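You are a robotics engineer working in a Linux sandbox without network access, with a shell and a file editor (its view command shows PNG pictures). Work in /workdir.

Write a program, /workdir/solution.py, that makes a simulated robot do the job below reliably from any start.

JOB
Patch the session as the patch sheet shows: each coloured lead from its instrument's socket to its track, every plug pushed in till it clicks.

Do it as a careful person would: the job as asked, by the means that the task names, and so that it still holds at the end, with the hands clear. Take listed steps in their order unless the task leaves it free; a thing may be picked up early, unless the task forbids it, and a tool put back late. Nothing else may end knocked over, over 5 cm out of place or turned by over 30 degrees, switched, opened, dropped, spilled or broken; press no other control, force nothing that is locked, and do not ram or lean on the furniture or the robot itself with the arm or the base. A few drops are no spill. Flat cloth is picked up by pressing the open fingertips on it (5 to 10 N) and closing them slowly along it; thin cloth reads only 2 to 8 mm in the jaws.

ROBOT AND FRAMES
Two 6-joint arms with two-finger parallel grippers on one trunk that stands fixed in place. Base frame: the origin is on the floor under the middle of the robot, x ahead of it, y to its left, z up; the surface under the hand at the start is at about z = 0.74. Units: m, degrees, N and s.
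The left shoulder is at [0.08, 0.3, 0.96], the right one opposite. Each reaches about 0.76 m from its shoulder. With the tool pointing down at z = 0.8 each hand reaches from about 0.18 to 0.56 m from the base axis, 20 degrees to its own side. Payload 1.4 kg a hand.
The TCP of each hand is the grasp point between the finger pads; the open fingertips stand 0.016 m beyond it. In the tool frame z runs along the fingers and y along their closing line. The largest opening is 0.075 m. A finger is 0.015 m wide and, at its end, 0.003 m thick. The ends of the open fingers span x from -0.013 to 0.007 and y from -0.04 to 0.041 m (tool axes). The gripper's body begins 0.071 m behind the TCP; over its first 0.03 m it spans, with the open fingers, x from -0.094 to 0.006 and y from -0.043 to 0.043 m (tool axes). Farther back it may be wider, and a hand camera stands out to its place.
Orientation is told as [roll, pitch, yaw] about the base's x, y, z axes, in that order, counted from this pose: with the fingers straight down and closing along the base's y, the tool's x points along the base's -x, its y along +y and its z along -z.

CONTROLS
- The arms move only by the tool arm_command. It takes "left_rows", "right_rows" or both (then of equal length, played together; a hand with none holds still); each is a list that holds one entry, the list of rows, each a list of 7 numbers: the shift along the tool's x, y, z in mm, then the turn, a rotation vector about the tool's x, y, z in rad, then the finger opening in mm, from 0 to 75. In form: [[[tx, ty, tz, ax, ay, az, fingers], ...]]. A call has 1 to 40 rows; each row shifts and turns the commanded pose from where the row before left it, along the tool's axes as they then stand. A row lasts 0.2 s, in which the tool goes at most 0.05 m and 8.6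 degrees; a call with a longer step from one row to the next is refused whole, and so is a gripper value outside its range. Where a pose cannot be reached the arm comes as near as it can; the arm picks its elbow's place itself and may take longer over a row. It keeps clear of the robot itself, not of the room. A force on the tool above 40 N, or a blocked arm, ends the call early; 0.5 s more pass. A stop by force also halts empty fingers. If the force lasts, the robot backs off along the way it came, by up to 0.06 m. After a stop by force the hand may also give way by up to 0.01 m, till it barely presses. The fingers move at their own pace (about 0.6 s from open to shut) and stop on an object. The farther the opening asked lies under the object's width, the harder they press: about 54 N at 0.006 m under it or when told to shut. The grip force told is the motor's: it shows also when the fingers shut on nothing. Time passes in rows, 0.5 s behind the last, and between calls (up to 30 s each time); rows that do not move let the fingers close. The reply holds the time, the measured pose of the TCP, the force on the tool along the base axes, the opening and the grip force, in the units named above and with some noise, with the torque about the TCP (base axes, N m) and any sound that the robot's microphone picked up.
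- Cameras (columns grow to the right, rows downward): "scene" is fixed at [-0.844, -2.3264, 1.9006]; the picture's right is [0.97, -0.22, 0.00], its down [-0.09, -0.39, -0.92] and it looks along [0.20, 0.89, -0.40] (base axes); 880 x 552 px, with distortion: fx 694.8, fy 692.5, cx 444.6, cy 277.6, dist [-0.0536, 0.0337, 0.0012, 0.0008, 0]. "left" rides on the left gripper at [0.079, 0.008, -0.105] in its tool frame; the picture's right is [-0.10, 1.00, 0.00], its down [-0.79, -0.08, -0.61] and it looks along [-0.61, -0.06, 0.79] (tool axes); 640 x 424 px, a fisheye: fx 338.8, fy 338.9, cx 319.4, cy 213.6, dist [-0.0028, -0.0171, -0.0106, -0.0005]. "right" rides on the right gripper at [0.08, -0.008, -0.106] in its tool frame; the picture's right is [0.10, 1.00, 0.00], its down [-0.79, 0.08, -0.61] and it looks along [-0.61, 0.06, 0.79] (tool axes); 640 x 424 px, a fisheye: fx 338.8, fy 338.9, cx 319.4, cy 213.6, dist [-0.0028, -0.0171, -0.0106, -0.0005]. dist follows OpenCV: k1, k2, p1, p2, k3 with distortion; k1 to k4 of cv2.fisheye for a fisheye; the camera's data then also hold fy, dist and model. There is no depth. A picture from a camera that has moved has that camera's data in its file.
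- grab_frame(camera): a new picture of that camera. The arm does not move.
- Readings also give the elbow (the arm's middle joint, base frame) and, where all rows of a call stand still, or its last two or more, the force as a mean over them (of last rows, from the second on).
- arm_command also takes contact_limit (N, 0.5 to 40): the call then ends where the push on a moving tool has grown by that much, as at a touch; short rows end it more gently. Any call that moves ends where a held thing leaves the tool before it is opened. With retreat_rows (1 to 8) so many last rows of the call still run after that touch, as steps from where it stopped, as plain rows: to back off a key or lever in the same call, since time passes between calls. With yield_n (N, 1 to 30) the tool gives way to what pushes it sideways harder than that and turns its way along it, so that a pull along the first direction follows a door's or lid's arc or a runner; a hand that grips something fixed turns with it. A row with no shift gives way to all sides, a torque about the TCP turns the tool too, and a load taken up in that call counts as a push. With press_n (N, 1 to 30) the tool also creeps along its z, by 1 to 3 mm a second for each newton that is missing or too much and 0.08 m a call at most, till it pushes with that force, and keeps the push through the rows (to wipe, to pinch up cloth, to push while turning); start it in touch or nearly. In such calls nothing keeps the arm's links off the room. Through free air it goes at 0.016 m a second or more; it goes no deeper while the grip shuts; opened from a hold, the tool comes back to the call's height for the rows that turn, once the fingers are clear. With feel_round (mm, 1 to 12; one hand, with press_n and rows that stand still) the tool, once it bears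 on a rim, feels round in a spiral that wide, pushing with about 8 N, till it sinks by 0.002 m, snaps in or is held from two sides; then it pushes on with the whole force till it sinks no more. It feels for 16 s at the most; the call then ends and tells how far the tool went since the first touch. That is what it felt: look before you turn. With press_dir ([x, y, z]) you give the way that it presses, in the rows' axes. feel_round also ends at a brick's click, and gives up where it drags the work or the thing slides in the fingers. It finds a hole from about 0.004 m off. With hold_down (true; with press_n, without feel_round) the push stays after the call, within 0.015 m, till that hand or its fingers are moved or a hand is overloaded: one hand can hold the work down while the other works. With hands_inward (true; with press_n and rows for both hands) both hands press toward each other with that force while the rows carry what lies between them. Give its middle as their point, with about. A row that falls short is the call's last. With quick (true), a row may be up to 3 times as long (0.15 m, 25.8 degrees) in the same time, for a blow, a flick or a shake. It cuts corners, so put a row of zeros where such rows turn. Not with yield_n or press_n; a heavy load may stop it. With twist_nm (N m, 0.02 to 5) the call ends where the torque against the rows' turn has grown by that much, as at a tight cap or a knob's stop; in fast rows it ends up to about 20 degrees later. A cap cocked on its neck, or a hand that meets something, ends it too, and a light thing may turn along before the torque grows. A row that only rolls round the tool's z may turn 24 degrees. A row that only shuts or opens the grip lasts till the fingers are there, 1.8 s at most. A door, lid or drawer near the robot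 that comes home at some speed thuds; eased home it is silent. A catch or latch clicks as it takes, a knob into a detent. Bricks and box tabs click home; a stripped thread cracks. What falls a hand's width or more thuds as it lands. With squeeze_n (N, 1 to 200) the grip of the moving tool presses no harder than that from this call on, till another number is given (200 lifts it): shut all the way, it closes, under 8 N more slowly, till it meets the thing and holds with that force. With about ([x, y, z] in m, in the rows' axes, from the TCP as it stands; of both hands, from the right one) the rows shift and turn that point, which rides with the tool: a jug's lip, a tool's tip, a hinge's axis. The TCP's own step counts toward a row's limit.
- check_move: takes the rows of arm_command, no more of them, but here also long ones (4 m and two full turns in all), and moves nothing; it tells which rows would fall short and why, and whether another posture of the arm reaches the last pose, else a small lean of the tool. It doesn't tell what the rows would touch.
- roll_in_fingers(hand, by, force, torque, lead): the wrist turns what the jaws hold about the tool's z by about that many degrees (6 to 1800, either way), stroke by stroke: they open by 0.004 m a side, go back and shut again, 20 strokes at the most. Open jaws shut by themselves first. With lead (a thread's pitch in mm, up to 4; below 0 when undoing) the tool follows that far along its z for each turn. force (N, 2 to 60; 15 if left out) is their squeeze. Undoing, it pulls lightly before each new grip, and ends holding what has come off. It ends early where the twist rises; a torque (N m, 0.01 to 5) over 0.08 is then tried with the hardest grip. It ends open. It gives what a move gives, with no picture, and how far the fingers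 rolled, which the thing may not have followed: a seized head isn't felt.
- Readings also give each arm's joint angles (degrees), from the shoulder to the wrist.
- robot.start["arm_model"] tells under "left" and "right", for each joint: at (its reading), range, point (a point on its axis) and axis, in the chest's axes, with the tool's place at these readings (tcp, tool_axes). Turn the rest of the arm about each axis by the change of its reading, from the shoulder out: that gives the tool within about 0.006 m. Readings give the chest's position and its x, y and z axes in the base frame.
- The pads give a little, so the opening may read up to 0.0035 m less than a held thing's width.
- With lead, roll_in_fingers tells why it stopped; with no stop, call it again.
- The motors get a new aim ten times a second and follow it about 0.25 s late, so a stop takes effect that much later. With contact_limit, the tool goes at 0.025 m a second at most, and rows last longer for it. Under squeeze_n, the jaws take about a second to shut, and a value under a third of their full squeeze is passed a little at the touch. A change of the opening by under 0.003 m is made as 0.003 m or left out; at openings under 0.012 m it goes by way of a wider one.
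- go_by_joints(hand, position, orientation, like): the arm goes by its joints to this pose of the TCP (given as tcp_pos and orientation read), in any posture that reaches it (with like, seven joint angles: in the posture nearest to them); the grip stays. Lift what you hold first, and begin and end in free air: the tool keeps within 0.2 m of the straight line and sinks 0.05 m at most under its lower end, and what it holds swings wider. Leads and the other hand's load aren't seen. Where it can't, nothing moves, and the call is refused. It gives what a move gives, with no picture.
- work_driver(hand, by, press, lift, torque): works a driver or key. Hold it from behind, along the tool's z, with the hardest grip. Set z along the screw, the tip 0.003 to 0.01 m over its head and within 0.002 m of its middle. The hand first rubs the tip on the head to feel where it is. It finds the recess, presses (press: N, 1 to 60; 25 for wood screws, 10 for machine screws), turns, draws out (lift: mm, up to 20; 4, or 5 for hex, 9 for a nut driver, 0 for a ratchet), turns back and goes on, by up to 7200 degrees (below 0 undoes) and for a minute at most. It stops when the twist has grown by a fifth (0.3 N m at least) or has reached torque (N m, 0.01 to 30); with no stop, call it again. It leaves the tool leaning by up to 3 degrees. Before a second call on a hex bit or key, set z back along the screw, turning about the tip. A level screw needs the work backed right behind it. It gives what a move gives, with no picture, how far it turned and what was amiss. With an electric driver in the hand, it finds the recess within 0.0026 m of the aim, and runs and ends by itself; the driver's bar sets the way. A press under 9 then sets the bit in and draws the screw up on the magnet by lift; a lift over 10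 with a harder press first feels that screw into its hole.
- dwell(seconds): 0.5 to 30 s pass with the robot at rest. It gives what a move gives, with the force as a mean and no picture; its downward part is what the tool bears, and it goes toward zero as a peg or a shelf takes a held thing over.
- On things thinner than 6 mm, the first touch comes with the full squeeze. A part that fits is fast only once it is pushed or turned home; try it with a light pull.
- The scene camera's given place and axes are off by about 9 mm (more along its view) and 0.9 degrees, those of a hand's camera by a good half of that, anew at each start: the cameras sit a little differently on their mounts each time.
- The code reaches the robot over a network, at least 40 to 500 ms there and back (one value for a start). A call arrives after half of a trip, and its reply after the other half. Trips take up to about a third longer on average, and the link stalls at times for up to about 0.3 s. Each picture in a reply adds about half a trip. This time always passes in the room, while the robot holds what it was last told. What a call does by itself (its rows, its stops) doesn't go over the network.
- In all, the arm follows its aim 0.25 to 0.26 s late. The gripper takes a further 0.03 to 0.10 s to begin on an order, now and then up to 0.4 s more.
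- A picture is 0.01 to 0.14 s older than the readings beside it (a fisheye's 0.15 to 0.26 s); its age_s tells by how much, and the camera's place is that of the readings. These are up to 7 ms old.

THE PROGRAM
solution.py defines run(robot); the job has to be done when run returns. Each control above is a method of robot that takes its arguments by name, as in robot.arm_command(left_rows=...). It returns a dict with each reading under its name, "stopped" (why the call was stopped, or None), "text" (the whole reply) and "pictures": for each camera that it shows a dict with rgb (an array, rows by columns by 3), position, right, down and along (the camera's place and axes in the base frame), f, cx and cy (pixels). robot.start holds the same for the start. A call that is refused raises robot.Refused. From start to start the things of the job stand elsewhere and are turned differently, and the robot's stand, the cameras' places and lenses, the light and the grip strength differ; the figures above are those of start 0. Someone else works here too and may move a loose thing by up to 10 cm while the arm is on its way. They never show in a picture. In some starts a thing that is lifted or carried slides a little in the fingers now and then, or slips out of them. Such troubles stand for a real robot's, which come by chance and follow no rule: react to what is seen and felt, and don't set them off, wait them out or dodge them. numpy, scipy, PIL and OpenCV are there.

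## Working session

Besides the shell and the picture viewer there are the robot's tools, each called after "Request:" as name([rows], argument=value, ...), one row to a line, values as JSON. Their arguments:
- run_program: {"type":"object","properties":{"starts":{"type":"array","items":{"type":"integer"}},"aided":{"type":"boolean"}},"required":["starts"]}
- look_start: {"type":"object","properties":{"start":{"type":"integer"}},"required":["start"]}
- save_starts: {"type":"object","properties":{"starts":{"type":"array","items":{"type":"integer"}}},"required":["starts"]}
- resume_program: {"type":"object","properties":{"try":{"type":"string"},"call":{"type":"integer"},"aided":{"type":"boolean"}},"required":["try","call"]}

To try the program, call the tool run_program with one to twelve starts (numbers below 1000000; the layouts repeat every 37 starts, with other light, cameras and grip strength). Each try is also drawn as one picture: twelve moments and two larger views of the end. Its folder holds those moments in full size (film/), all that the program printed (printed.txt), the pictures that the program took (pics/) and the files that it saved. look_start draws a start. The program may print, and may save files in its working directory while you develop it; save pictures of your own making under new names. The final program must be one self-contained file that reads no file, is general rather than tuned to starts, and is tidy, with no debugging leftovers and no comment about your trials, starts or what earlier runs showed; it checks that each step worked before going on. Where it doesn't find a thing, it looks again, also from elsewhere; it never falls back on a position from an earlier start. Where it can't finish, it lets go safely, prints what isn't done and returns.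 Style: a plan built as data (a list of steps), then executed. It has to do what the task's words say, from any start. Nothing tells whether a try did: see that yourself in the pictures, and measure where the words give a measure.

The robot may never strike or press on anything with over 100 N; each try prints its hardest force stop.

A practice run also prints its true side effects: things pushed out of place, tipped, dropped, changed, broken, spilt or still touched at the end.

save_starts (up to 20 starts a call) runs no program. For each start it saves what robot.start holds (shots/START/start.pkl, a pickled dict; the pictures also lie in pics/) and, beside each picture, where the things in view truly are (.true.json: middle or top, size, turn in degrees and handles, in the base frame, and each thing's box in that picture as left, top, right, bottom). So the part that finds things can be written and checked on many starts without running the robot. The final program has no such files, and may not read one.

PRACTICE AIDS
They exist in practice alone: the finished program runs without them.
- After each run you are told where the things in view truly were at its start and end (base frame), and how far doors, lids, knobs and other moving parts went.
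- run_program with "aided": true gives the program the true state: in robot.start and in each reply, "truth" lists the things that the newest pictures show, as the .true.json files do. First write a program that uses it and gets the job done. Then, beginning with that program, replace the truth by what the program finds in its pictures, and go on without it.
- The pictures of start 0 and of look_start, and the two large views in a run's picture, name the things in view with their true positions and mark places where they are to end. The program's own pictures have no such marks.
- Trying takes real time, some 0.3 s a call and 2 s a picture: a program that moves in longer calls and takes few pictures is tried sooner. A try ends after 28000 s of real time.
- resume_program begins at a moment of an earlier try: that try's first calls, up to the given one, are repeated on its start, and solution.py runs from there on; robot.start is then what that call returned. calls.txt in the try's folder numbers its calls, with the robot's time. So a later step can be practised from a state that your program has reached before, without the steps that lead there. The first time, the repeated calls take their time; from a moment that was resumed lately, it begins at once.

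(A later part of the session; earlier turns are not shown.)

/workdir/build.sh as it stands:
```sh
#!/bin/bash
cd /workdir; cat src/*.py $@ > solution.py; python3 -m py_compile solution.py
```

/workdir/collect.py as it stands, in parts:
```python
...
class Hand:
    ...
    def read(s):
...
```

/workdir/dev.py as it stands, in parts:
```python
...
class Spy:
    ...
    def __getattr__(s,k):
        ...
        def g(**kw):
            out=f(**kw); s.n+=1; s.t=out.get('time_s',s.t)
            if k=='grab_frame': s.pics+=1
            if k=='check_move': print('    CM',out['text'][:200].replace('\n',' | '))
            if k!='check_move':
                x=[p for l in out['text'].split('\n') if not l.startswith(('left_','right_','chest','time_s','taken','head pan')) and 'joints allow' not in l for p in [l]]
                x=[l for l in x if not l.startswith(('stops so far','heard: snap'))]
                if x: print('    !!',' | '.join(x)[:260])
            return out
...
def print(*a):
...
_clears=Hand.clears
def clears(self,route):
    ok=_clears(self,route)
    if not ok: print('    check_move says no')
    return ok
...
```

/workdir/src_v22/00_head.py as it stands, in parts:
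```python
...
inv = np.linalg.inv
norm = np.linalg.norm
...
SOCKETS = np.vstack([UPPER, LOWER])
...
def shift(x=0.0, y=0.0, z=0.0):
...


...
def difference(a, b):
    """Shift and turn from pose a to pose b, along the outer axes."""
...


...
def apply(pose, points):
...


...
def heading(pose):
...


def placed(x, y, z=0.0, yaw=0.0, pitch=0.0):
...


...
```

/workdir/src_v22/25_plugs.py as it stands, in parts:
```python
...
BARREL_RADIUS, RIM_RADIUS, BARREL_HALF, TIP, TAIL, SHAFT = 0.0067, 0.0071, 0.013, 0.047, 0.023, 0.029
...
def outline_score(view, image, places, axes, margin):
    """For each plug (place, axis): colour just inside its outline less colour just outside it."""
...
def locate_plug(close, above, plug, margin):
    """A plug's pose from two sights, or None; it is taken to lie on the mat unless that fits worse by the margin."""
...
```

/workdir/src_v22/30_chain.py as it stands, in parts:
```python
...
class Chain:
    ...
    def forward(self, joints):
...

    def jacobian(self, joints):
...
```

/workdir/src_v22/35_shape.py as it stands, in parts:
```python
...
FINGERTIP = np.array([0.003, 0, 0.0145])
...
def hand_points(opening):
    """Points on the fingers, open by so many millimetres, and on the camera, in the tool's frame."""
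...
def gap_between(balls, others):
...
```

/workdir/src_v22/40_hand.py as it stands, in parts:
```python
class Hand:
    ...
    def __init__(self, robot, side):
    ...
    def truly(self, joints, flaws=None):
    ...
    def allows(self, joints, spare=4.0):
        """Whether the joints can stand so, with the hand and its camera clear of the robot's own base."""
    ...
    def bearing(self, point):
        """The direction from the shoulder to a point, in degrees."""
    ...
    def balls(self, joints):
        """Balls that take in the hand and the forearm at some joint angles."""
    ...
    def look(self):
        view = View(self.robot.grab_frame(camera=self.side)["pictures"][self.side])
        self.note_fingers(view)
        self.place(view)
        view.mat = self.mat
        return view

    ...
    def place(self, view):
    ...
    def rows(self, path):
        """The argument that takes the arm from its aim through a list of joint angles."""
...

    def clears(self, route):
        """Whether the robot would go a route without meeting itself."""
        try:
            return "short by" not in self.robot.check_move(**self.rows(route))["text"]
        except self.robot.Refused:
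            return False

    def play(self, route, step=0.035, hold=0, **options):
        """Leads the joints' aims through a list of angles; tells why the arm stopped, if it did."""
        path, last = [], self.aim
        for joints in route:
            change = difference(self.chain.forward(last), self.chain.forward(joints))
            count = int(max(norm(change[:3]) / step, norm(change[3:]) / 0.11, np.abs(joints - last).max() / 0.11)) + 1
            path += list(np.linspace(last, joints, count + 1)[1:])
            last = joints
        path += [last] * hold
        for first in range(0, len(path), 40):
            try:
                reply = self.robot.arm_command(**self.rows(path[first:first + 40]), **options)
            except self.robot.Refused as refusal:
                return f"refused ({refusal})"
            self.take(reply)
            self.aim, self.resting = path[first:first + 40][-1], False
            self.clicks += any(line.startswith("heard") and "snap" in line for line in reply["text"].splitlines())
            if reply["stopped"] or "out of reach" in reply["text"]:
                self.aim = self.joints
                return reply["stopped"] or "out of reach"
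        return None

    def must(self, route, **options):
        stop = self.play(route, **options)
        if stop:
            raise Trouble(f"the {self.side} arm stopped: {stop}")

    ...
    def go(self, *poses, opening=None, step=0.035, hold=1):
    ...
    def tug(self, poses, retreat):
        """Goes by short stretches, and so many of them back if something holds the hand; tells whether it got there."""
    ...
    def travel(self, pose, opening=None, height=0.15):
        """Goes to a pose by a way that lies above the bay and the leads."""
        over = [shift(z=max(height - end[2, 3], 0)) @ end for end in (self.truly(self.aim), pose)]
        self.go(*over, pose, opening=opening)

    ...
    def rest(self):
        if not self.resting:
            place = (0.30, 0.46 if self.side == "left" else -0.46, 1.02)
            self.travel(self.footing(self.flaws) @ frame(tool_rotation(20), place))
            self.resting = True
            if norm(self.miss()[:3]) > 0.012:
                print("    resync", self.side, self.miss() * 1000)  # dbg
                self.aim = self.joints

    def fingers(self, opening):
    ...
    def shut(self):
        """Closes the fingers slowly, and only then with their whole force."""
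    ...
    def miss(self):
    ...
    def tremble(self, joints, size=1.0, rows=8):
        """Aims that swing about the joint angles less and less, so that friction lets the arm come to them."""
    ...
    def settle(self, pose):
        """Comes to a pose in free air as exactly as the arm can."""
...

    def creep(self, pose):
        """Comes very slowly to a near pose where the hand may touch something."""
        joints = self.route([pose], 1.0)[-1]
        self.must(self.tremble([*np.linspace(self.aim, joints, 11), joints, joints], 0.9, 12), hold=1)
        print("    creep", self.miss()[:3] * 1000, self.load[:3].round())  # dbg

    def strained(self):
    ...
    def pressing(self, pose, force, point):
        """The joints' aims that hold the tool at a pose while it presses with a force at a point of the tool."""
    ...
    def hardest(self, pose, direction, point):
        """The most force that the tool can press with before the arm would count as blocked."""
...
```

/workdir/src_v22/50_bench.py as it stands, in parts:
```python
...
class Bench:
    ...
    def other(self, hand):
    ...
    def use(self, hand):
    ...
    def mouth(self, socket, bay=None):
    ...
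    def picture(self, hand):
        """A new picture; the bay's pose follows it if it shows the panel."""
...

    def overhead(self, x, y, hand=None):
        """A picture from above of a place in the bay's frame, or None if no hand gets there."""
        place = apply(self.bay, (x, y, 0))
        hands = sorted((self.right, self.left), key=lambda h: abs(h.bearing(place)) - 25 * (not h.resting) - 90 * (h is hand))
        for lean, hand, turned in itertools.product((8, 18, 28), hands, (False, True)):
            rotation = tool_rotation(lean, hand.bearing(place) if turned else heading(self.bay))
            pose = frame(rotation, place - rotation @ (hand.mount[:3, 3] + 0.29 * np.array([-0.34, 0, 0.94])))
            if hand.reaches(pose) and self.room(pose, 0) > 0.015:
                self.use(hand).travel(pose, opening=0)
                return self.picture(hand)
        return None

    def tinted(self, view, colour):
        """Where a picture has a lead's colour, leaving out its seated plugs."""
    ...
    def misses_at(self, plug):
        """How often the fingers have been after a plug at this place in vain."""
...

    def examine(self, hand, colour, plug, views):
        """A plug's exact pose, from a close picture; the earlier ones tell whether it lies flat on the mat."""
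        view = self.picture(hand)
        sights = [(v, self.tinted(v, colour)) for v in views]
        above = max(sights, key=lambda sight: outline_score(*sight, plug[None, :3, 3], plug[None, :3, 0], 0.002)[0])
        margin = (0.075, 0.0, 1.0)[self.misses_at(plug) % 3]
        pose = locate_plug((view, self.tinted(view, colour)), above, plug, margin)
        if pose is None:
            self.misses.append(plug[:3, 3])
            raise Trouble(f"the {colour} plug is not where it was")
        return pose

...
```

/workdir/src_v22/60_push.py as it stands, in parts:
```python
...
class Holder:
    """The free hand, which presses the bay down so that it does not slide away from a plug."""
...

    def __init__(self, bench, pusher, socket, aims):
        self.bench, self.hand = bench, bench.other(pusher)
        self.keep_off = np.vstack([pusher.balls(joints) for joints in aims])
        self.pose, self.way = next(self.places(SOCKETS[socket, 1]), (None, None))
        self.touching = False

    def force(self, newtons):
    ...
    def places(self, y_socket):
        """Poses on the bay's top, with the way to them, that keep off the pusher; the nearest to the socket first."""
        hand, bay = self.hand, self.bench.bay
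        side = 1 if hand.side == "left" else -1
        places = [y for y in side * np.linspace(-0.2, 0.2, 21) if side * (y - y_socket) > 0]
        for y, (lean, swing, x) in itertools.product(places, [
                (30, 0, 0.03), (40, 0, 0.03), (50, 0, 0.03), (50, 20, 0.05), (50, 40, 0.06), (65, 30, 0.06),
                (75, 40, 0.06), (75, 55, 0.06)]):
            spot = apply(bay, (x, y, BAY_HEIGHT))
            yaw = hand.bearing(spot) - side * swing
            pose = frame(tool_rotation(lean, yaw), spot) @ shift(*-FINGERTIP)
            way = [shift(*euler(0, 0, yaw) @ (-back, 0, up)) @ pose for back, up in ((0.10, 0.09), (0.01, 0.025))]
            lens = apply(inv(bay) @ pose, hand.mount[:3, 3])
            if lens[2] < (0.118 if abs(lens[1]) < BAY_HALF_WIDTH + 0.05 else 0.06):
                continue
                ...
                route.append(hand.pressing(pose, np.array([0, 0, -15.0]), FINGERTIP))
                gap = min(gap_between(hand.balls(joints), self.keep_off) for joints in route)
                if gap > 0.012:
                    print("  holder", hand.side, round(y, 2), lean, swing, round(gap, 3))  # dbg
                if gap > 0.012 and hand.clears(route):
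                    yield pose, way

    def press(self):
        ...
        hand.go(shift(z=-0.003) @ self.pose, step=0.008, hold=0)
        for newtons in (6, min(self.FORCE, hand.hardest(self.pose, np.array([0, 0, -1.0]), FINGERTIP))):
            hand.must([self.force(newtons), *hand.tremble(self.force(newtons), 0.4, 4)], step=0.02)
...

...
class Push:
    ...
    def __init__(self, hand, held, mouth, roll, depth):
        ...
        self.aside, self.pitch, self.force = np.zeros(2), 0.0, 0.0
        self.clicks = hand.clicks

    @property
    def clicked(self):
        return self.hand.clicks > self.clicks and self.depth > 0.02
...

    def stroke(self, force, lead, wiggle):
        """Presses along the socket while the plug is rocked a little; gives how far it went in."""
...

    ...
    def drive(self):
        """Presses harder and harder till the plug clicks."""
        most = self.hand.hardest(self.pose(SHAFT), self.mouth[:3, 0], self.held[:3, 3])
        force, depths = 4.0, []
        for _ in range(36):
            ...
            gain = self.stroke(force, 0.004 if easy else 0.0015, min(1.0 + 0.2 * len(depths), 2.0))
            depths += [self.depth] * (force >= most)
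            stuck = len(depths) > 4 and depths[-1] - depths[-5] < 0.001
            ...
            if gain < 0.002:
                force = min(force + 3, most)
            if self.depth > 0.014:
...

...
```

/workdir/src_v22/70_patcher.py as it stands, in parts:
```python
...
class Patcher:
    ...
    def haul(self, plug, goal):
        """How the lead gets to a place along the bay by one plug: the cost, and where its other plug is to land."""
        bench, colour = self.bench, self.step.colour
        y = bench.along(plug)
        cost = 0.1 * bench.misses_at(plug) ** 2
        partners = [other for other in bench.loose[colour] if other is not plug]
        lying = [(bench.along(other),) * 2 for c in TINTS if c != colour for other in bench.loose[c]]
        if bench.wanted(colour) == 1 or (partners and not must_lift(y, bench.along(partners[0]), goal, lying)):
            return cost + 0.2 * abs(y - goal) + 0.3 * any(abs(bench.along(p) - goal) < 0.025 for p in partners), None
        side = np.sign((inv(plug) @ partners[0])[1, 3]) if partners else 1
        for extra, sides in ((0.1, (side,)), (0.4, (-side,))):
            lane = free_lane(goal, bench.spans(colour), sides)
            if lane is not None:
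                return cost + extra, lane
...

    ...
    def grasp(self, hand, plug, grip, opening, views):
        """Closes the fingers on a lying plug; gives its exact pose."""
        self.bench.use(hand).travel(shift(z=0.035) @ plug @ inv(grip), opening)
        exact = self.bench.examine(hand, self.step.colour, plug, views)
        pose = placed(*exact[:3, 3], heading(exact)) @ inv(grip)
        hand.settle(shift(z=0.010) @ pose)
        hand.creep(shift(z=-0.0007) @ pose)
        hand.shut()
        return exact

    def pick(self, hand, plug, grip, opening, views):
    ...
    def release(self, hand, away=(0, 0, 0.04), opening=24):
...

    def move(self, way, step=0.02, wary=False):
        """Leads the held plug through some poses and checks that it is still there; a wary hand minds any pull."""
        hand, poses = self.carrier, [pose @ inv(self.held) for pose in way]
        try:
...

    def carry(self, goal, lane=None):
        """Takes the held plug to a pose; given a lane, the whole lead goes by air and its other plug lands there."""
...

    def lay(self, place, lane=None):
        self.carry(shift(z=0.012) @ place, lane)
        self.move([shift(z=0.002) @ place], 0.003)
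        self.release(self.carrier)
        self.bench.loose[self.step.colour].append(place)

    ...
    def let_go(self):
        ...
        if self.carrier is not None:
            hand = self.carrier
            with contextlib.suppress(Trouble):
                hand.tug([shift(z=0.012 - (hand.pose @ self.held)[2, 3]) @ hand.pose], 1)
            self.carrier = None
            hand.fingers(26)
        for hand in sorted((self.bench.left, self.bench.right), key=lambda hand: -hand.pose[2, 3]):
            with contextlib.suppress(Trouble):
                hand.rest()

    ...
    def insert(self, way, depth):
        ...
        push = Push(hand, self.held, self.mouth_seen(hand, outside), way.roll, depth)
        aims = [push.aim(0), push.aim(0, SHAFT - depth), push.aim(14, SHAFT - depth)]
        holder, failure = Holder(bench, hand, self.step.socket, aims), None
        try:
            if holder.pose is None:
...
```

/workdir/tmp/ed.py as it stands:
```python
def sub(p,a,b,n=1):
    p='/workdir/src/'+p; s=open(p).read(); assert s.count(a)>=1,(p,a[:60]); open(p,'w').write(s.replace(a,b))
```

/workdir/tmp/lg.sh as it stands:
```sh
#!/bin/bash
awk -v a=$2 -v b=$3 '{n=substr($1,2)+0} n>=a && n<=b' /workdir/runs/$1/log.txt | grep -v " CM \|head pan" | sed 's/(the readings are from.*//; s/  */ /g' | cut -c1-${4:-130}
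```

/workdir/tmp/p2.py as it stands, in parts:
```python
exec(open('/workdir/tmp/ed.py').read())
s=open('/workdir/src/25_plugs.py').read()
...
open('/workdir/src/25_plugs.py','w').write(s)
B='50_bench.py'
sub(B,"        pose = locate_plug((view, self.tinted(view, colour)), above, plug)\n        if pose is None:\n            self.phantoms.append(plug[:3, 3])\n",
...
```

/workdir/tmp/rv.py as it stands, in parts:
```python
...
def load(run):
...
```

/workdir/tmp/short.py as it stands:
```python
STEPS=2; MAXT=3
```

```bash
cd /workdir && cat > tmp/p1.py <<'E'
exec(open('tmp/ed.py').read())
# resync by load
sub('40_hand.py','''            if reply["stopped"] or "out of reach" in reply["text"]:
                self.aim = self.joints
''','''            if reply["stopped"] or "out of reach" in reply["text"]:
                self.recall_aim()
''')
sub('40_hand.py','''    def must(self, route, **options):''','''    def recall_aim(self):
        """Works out the joints' true aims from where they stand and how hard they pull."""
        before = self.aim  # dbg
        self.aim = self.joints - self.chain.jacobian(self.joints)[1].T @ self.load / self.STIFFNESS
        change = difference(self.chain.forward(before), self.chain.forward(self.aim))  # dbg
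        print("    recall", self.side, change[:3] * 1000, np.degrees(change[3:]))  # dbg

    def must(self, route, **options):''')
sub('40_hand.py','''            self.resting = True
            if norm(self.miss()[:3]) > 0.012:
                print("    resync", self.side, self.miss() * 1000)  # dbg
                self.aim = self.joints
''','''            self.resting = True
            self.recall_aim()
''')
sub('40_hand.py','''        """Goes to a pose by a way that lies above the bay and the leads."""
        over = [shift(z=max(height - end[2, 3], 0)) @ end for end in (self.truly(self.aim), pose)]
''','''        """Goes to a pose by a way that lies above the bay and the leads; only up there do the fingers move."""
        over = [shift(z=max(height - end[2, 3], 0)) @ end for end in (self.truly(self.aim), pose)]
        if opening not in (None, self.opening) and self.pose[2, 3] < height - 0.02:
            self.go(over[0], hold=0)
''')
sub('40_hand.py','''    def creep(self, pose):
        """Comes very slowly to a near pose where the hand may touch something."""
        joints = self.route([pose], 1.0)[-1]
        self.must(self.tremble([*np.linspace(self.aim, joints, 11), joints, joints], 0.9, 12), hold=1)
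        print("    creep", self.miss()[:3] * 1000, self.load[:3].round())  # dbg
''','''    def lower(self, pose, height):
        """Comes down on a pose bit by bit from some height above it, but only till the hand bears on something."""
        for up in np.linspace(height, 0, int(height / 0.0016) + 2):
            joints = self.route([shift(z=up) @ pose], 1.0)[-1]
            self.must(self.tremble([*np.linspace(self.aim, joints, 6), joints, joints], 0.9, 7), hold=1)
            print("    lower", round(up * 1000, 1), self.miss()[:3] * 1000, self.load[:3].round())  # dbg
            if self.load[2] > 7:
                return
''')
sub('40_hand.py','''        self.place(view)
        view.mat = self.mat
''','''        self.place(view)
        view.side, view.mat = self.side, self.mat
''')
sub('40_hand.py','''    def clears(self, route):
        """Whether the robot would go a route without meeting itself."""
        try:
            return "short by" not in self.robot.check_move(**self.rows(route))["text"]
        except self.robot.Refused:
            return False
''','''    def clears(self, route, other, other_route):
        """Whether the arm would get along a route, and keep clear of the other arm while that goes along its own."""
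        try:
            verdict = self.robot.check_move(**self.rows(route), **other.rows(other_route))["text"]
        except self.robot.Refused:
            return False
        return f"{self.side} hand would fall short" not in verdict and "other arm" not in verdict
''')
# overhead by one hand
sub('50_bench.py','''        hands = sorted((self.right, self.left), key=lambda h: abs(h.bearing(place)) - 25 * (not h.resting) - 90 * (h is hand))
''','''        hands = sorted(hands or (self.right, self.left), key=lambda h: abs(h.bearing(place)) - 25 * (not h.resting))
''')
sub('50_bench.py','def overhead(self, x, y, hand=None):','def overhead(self, x, y, hands=None):')
sub('50_bench.py','''    def examine(self, hand, colour, plug, views):
        """A plug's exact pose, from a close picture; the earlier ones tell whether it lies flat on the mat."""
        view = self.picture(hand)
        sights = [(v, self.tinted(v, colour)) for v in views]
        above = max(sights, key=lambda sight: outline_score(*sight, plug[None, :3, 3], plug[None, :3, 0], 0.002)[0])
        margin = (0.075, 0.0, 1.0)[self.misses_at(plug) % 3]
        pose = locate_plug((view, self.tinted(view, colour)), above, plug, margin)
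''','''    def sight_from_above(self, hand, colour, plug, views):
        """The best overhead picture of a plug with its tinted image, by a given hand if that can be."""
        def clearest(views):
            sights = [(view, self.tinted(view, colour)) for view in views]
            return max(sights, key=lambda sight: outline_score(*sight, plug[None, :3, 3], plug[None, :3, 0], 0.002)[0])

        sight = clearest(views)
        if sight[0].side != hand.side:
            view = self.overhead(*apply(inv(self.bay), plug[:3, 3])[:2], [hand])
            sight = clearest([view]) if view else sight
        return sight

    def examine(self, hand, colour, plug, above):
        """A plug's exact pose, from a close picture; the sight from above tells whether it lies flat on the mat."""
        view = self.picture(hand)
        margin = (0.075 if above[0].side == hand.side else 0.2, 0.0, 1.0)[self.misses_at(plug) % 3]
        pose = locate_plug((view, self.tinted(view, colour)), above, plug, margin)
''')
sub('70_patcher.py','''        self.bench.use(hand).travel(shift(z=0.035) @ plug @ inv(grip), opening)
        exact = self.bench.examine(hand, self.step.colour, plug, views)
        pose = placed(*exact[:3, 3], heading(exact)) @ inv(grip)
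        hand.settle(shift(z=0.010) @ pose)
        hand.creep(shift(z=-0.0007) @ pose)
        hand.shut()
        return exact
''','''        bench, colour = self.bench, self.step.colour
        above = bench.sight_from_above(hand, colour, plug, views)
        bench.use(hand).travel(shift(z=0.035) @ plug @ inv(grip), opening)
        exact = bench.examine(hand, colour, plug, above)
        pose, sunk = placed(*exact[:3, 3], heading(exact)) @ inv(grip), max(BARREL_RADIUS - exact[2, 3], 0)
        hand.settle(shift(z=0.010 + sunk) @ pose)
        hand.lower(shift(z=-0.0007) @ pose, 0.0042 + sunk)
        hand.shut()
        hand.recall_aim()
        return exact
''')
sub('70_patcher.py','''    def move(self, way, step=0.02, wary=False):
        """Leads the held plug through some poses and checks that it is still there; a wary hand minds any pull."""
''','''    def move(self, way, step=0.02, wary=False):
        """Leads the held plug through some poses and checks that it is still there; a wary hand minds any pull."""
''')
sub('70_patcher.py','''    def lay(self, place, lane=None):
        self.carry(shift(z=0.012) @ place, lane)
        self.move([shift(z=0.002) @ place], 0.003)
        self.release(self.carrier)
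''','''    def landing(self, place):
        """Where the held plug is let go above a place on the mat, so that the fingertips stay off the mat."""
        lowest = apply(place @ inv(self.held), hand_points(14))[:, 2].min()
        return shift(z=0.002 + max(-lowest, 0)) @ place

    def lay(self, place, lane=None):
        self.carry(shift(z=0.012) @ self.landing(place), lane)
        self.carrier.lower(self.landing(place) @ inv(self.held), 0.007)
        self.release(self.carrier)
''')
sub('70_patcher.py','''            hand = self.carrier
            with contextlib.suppress(Trouble):
                hand.tug([shift(z=0.012 - (hand.pose @ self.held)[2, 3]) @ hand.pose], 1)
''','''            hand = self.carrier
            plug = hand.pose @ self.held
            pose = self.landing(shift(z=BARREL_RADIUS - plug[2, 3]) @ plug) @ inv(self.held)
            with contextlib.suppress(Trouble):
                if hand.tug([shift(z=0.02) @ pose], 1):
                    hand.lower(pose, 0.016)
''')
# the holder
sub('70_patcher.py','''        aims = [push.aim(0), push.aim(0, SHAFT - depth), push.aim(14, SHAFT - depth)]
        holder, failure = Holder(bench, hand, self.step.socket, aims), None
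''','''        holder, failure = Holder(bench, push, self.step.socket), None
''')
sub('60_push.py','''    def __init__(self, bench, pusher, socket, aims):
        self.bench, self.hand = bench, bench.other(pusher)
        self.keep_off = np.vstack([pusher.balls(joints) for joints in aims])
        self.pose, self.way = next(self.places(SOCKETS[socket, 1]), (None, None))
        self.touching = False
''','''    def __init__(self, bench, push, socket):
        self.bench, self.hand, self.push = bench, bench.other(push.hand), push
        self.pose, self.way, self.touching, widest = None, None, False, 0
        for gap, pose, way, route in self.places(SOCKETS[socket, 1]):
            clear = self.clears(route)
            if clear or gap > widest:
                self.pose, self.way, widest = pose, way, gap
            if clear:
                break
''')
sub('60_push.py','''        hand, bay = self.hand, self.bench.bay
        side = 1''','''        hand, bay, push = self.hand, self.bench.bay, self.push
        keep_off = np.vstack([push.hand.balls(joints) for joints in push.course(14)])
        side = 1''')
sub('60_push.py','''                gap = min(gap_between(hand.balls(joints), self.keep_off) for joints in route)
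                if gap > 0.012:
                    print("  holder", hand.side, round(y, 2), lean, swing, round(gap, 3))  # dbg
                if gap > 0.012 and hand.clears(route):
                    yield pose, way
''','''                gap = min(gap_between(hand.balls(joints), keep_off) for joints in route)
                if gap > 0.012:
                    print("  holder", hand.side, round(y, 2), lean, swing, round(gap, 3))  # dbg
                    yield gap, pose, way, [*route[:3], hand.pressing(pose, self.down(pose), FINGERTIP)]

    def down(self, pose):
        return np.array([0, 0, -min(self.FORCE, self.hand.hardest(pose, np.array([0, 0, -1.0]), FINGERTIP))])

    def clears(self, route):
        """Asks the robot whether the arms stay apart while this hand comes, holds and goes, and the plug is rocked in."""
        push, pusher = self.push, self.push.hand
        rocked = [aim for pitch, yaw in ((2.5, 2.5), (-2.5, 2.5), (-2.5, -2.5), (2.5, -2.5))
                  for aim in push.course(push.most, pitch, yaw)[::int(np.sign(pitch * yaw))] if pusher.allows(aim, 1.0)]
        pairs = [*itertools.product(route, [pusher.aim]), *itertools.product(route[:1:-1], rocked),
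                 *itertools.product(route[2::-1], push.course(0)[-1:])]
        return self.hand.clears([pair[0] for pair in pairs], pusher, [pair[1] for pair in pairs])
''')
sub('60_push.py','''        for newtons in (6, min(self.FORCE, hand.hardest(self.pose, np.array([0, 0, -1.0]), FINGERTIP))):''','''        for newtons in (6, norm(self.down(self.pose))):''')
sub('60_push.py','''        self.clicks = hand.clicks

''','''        self.clicks = hand.clicks
        self.most = hand.hardest(self.pose(SHAFT), mouth[:3, 0], held[:3, 3])

''')
sub('60_push.py','''    def stroke(self, force, lead, wiggle):''','''    def course(self, force, pitch=0.0, yaw=0.0):
        """Aims along the whole push, up to some force."""
        left = SHAFT - self.depth
        return [self.aim(share * force, lead, pitch, yaw) for share, lead in ((0, 0), (0, left), (0.5, left), (1, left))]

    def stroke(self, force, lead, wiggle):''')
sub('60_push.py','''        most = self.hand.hardest(self.pose(SHAFT), self.mouth[:3, 0], self.held[:3, 3])
        force, depths = 4.0, []''','''        force, depths = 4.0, []''')
sub('60_push.py','(force >= most)','(force >= self.most)')
sub('60_push.py','min(force + 3, most)','min(force + 3, self.most)')
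s=open('dev.py').read()
s=s.replace('''def clears(self,route):
    ok=_clears(self,route)''','''def clears(self,*a):
    ok=_clears(self,*a)''').replace("out['text'][:200]","out['text'][:300]")
open('dev.py','w').write(s)
E
python3 tmp/p1.py && ./build.sh dev.py && sed -n 1,75p src/60_push.py
```

```text
# ---------------------------------------------------------------- pushing a plug home

class Holder:
    """The free hand, which presses the bay down so that it does not slide away from a plug."""

    FORCE = 21.0

    def __init__(self, bench, push, socket):
        self.bench, self.hand, self.push = bench, bench.other(push.hand), push
        self.pose, self.way, self.touching, widest = None, None, False, 0
        for gap, pose, way, route in self.places(SOCKETS[socket, 1]):
            clear = self.clears(route)
            if clear or gap > widest:
                self.pose, self.way, widest = pose, way, gap
            if clear:
                break

    def force(self, newtons):
        return self.hand.pressing(self.pose, np.array([0, 0, -newtons]), FINGERTIP)

    def places(self, y_socket):
        """Poses on the bay's top, with the way to them, that keep off the pusher; the nearest to the socket first."""
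        hand, bay, push = self.hand, self.bench.bay, self.push
        keep_off = np.vstack([push.hand.balls(joints) for joints in push.course(14)])
        side = 1 if hand.side == "left" else -1
        places = [y for y in side * np.linspace(-0.2, 0.2, 21) if side * (y - y_socket) > 0]
        for y, (lean, swing, x) in itertools.product(places, [
                (30, 0, 0.03), (40, 0, 0.03), (50, 0, 0.03), (50, 20, 0.05), (50, 40, 0.06), (65, 30, 0.06),
                (75, 40, 0.06), (75, 55, 0.06)]):
            spot = apply(bay, (x, y, BAY_HEIGHT))
            yaw = hand.bearing(spot) - side * swing
            pose = frame(tool_rotation(lean, yaw), spot) @ shift(*-FINGERTIP)
            way = [shift(*euler(0, 0, yaw) @ (-back, 0, up)) @ pose for back, up in ((0.10, 0.09), (0.01, 0.025))]
            lens = apply(inv(bay) @ pose, hand.mount[:3, 3])
            if lens[2] < (0.118 if abs(lens[1]) < BAY_HALF_WIDTH + 0.05 else 0.06):
                continue
            route = [hand.joints_for(each) for each in (*way, pose)]
            if all(hand.allows(joints) for joints in route):
                route.append(hand.pressing(pose, np.array([0, 0, -15.0]), FINGERTIP))
                gap = min(gap_between(hand.balls(joints), keep_off) for joints in route)
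                if gap > 0.012:
                    print("  holder", hand.side, round(y, 2), lean, swing, round(gap, 3))  # dbg
                    yield gap, pose, way, [*route[:3], hand.pressing(pose, self.down(pose), FINGERTIP)]

    def down(self, pose):
        return np.array([0, 0, -min(self.FORCE, self.hand.hardest(pose, np.array([0, 0, -1.0]), FINGERTIP))])

    def clears(self, route):
        """Asks the robot whether the arms stay apart while this hand comes, holds and goes, and the plug is rocked in."""
        push, pusher = self.push, self.push.hand
        rocked = [aim for pitch, yaw in ((2.5, 2.5), (-2.5, 2.5), (-2.5, -2.5), (2.5, -2.5))
                  for aim in push.course(push.most, pitch, yaw)[::int(np.sign(pitch * yaw))] if pusher.allows(aim, 1.0)]
        pairs = [*itertools.product(route, [pusher.aim]), *itertools.product(route[:1:-1], rocked),
                 *itertools.product(route[2::-1], push.course(0)[-1:])]
        return self.hand.clears([pair[0] for pair in pairs], pusher, [pair[1] for pair in pairs])

    def press(self):
        hand = self.hand
        hand.go(*self.way, opening=0)
        self.touching = True
        hand.go(shift(z=-0.003) @ self.pose, step=0.008, hold=0)
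        for newtons in (6, norm(self.down(self.pose))):
            hand.must([self.force(newtons), *hand.tremble(self.force(newtons), 0.4, 4)], step=0.02)
            off = difference(self.pose, hand.strained())[:3]
            print("  hold", newtons, off * 1000, hand.load[:3])  # dbg
            if norm(off) > 0.02:
                raise Trouble("the free hand did not come to rest on the bay")

    def leave(self):
        hand = self.hand
        if self.touching:
            hand.play([self.force(0)], step=0.025)
            hand.go(*self.way[::-1])
```

```bash
cd /workdir && echo "STEPS=1; MAXT=2" > tmp/short.py && ./build.sh dev.py tmp/short.py
```

```text
(no output)
```

Request:
run_program(starts=[12])

```text
start 12: the program ran to its end; ended at 303 s after 118 calls; force stops 0; side effects: none; picture: runs/024_start12/film.png
truly, at the start (base frame, m): red jack lead middle [0.278, 0.01, 0.751]; red jack plug middle [0.38, 0.032, 0.755], turned -90.0 degrees; red jack plug middle [0.38, -0.012, 0.755], turned -89.0 degrees; orange jack lead middle [0.298, -0.595, 0.751]; orange jack plug middle [0.4, -0.573, 0.755], turned -90.0 degrees; orange jack plug middle [0.4, -0.617, 0.755], turned -90.0 degrees; yellow jack lead middle [0.238, -0.14, 0.751]; yellow jack plug middle [0.34, -0.118, 0.755], turned -90.0 degrees; yellow jack plug middle [0.34, -0.162, 0.755], turned -90.0 degrees; green jack lead middle [0.238, -0.38, 0.751]; green jack plug middle [0.34, -0.358, 0.755], turned -90.0 degrees; green jack plug middle [0.34, -0.402, 0.755], turned -90.0 degrees; blue jack lead middle [0.277, 0.102, 0.751]; blue jack plug middle [0.379, 0.124, 0.755], turned -90.0 degrees; blue jack plug middle [0.379, 0.08, 0.755], turned -89.0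 degrees; purple jack lead middle [0.298, -0.69, 0.751]
truly, at the end (base frame, m): red jack lead middle [0.278, 0.01, 0.751]; red jack plug middle [0.38, 0.032, 0.755], turned -90.0 degrees; red jack plug middle [0.38, -0.012, 0.755], turned -89.0 degrees; orange jack lead middle [0.298, -0.595, 0.751]; orange jack plug middle [0.4, -0.573, 0.755], turned -90.0 degrees; orange jack plug middle [0.4, -0.617, 0.755], turned -90.0 degrees; yellow jack lead middle [0.238, -0.14, 0.751]; yellow jack plug middle [0.34, -0.118, 0.755], turned -90.0 degrees; yellow jack plug middle [0.34, -0.162, 0.755], turned -90.0 degrees; green jack lead middle [0.283, -0.398, 0.763]; green jack plug middle [0.36, -0.335, 0.755], turned -67.0 degrees; green jack plug middle [0.395, -0.397, 0.782], turned -90.0 degrees; blue jack lead middle [0.277, 0.102, 0.751]; blue jack plug middle [0.379, 0.124, 0.755], turned -90.0 degrees; blue jack plug middle [0.379, 0.08, 0.755], turned -89.0 degrees; purple jack lead middle [0.298, -0.69, 0.751]
```

```bash
cd /workdir; tmp/lg.sh 024_start12 50 140 170 | grep -v -E "F[ 0-9]?[0-9] p.* $"; grep CM runs/024_start12/log.txt; cat runs/024_start12/printed.txt | tail -5
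```

```text
[51] overview {'red': [(-33, 299, 3), (-34, 343, 1)], 'orange': [(-15, -308, 0), (-14, -265, -1)], 'yellow': [(-73, 146, 1), (-74, 190, -2)], 'green': [(-75, -94, 0), (-7
[51] plan [('green', 13), ('green', 4), ('blue', 11), ('blue', 5), ('yellow', 10), ('yellow', 3), ('red', 9), ('red', 0), ('orange', 8), ('orange', 1), ('white', 14), ('w
[53] found green 1 [(-72, -49, 0), (-73, -93, 0)] [0.69, 0.67]
[53] green plug into track 6 rearrange right (-73, -93, 0) to (-64, -91, 20) lane None
[55] examine 0.68 [ 0.3 -0.3 -0.3] free 0.69 [-0.1 -0.2 0.3] [-0.2 4.4]
[56] settle right [ 2.9 -3.1 2. ] [-0.4 -0.1 0.1]
[57] settle right [-1.6 0.2 -0.9] [-0.1 -0.1 -0.1]
[58] lower 4.2 [-2.4 1. -0.3] [-1. 0. -1.]
[59] lower 2.8 [-2.6 0.7 0.5] [0. 1. 0.]
[60] lower 1.4 [-1.2 0.3 0.3] [0. 0. 0.]
[61] lower 0.0 [-0.9 0.9 1.2] [-3. 3. 10.]
[62] shut 0.0137 5.2 [-2. 0. 4.] 146.8
[63] shut 0.0133 50.7 [-1. 1. 5.] 148.2
[63] recall right [-1.7 2.7 -1.2] [ 0.1 -0. -0.2]
[63] picked 0.0133 [-1.2 -1.6 0.2]
[65] lower 7.0 [ 1.1 -2.2 1. ] [0. 1. 1.]
[66] lower 5.6 [ 1.5 -2.8 0.6] [-1. 0. -1.]
[67] lower 4.2 [-0.6 -1.5 0.3] [-0. -0. -0.]
[68] lower 2.8 [ 1.4 -3. 0.3] [-0. 0. 0.]
[69] lower 1.4 [-0.6 -2. 1. ] [ 0. 1. -1.]
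[70] lower 0.0 [-1. -2.8 -0.4] [-0. 0. -0.]
[75] found green 1 [(-71, -51, 11), (-64, -94, 18)] [0.69, 0.69]
[75] green plug into track 6 right 40 0 -0.012 opening 34 lane None (-64, -94, 18)
[77] examine 0.65 [-0.7 0.3 0.2] free 0.65 [-0.7 0.3 0.1] [19. -1.9]
[78] settle right [ 1. -3.9 0.9] [-0.3 -0.1 -0.1]
[79] settle right [-0.1 0.2 1.8] [ 0.1 0.1 -0. ]
[80] lower 4.2 [-1.2 1.3 0.3] [ 0. -1. -0.]
[81] lower 2.8 [-0.1 0.9 1.6] [0. 0. 0.]
[82] lower 1.4 [-0.4 0.5 1.5] [-1. 0. 0.]
[83] lower 0.0 [-0.4 1.5 1.1] [-2. 0. 6.]
[84] shut 0.0137 4.6 [-0. -1. 1.] 202.2
[85] shut 0.0133 50.8 [-0. 0. 0.] 203.6
[85] recall right [ 1. -1.6 1.5] [-0.3 -0.4 -0.3]
[85] picked 0.0133 [0.6 0.4 0.2]
[87] bay True [0.3 0.2 0.6] [-0.1 -0.1 0.2] 30
[87] slide [0. 0.4 0.4] 3.02 3.02
[87] holder left 0.04 50 0 0.063
[91] hold 6 [-1.5 -0.8 2.2] [ 1.6 -1. 5.1]
[92] hold 21.0 [-3.4 -0.5 -1.6] [ 0.4 0.5 20.7]
[93] bay True [ 0.5 -0.1 0.3] [-0.1 -0.1 0.2] 30
[93] slide [0. 0.4 0.4] 3.05 3.05
[94] settle right [-1.3 3.1 -1.5] [0.2 0.6 0.3]
[95] settle right [-0.3 -0.2 -0.3] [0. 0.1 0.1]
[108] F22 p-0.2 [28.2 1.9 0.1] [-0.2 -0.1 0.1] [-11. 0. -15.] SNAP
[113] recall left [ 1.7 2.5 -1.5] [-0.1 0.1 0.1]
[117] depth_in green 13 True 0.75 29.4
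[117] inspect []
[117] END calls 117 pics 31 bay (1, 0, 0) seated 1
[118] recall right [ 1.8 -0.3 2.4] [ 0.1 -0.5 -0. ]
[88]     CM every row is in reach
```

```bash
cd /workdir && cat > tmp/p2.py <<'E'
exec(open('tmp/ed.py').read())
sub('40_hand.py','''        """Works out the joints' true aims from where they stand and how hard they pull."""
        before = self.aim  # dbg
        self.aim = self.joints - self.chain.jacobian(self.joints)[1].T @ self.load / self.STIFFNESS
        change = difference(self.chain.forward(before), self.chain.forward(self.aim))  # dbg
        print("    recall", self.side, change[:3] * 1000, np.degrees(change[3:]))  # dbg
''','''        """Works out the joints' aims from where they stand and how hard they pull, if the noted ones are well off."""
        aim = self.joints - self.chain.jacobian(self.joints)[1].T @ self.load / self.STIFFNESS
        change = difference(self.chain.forward(self.aim), self.chain.forward(aim))
        if norm(change[:3]) > 0.006 or norm(change[3:]) > 0.025:
            print("    resync", self.side, change[:3] * 1000, np.degrees(change[3:]))  # dbg
            self.aim = aim
''')
E
python3 tmp/p2.py && ./build.sh dev.py && rm -rf src_v23 && cp -r src src_v23
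```

```text
(no output)
```

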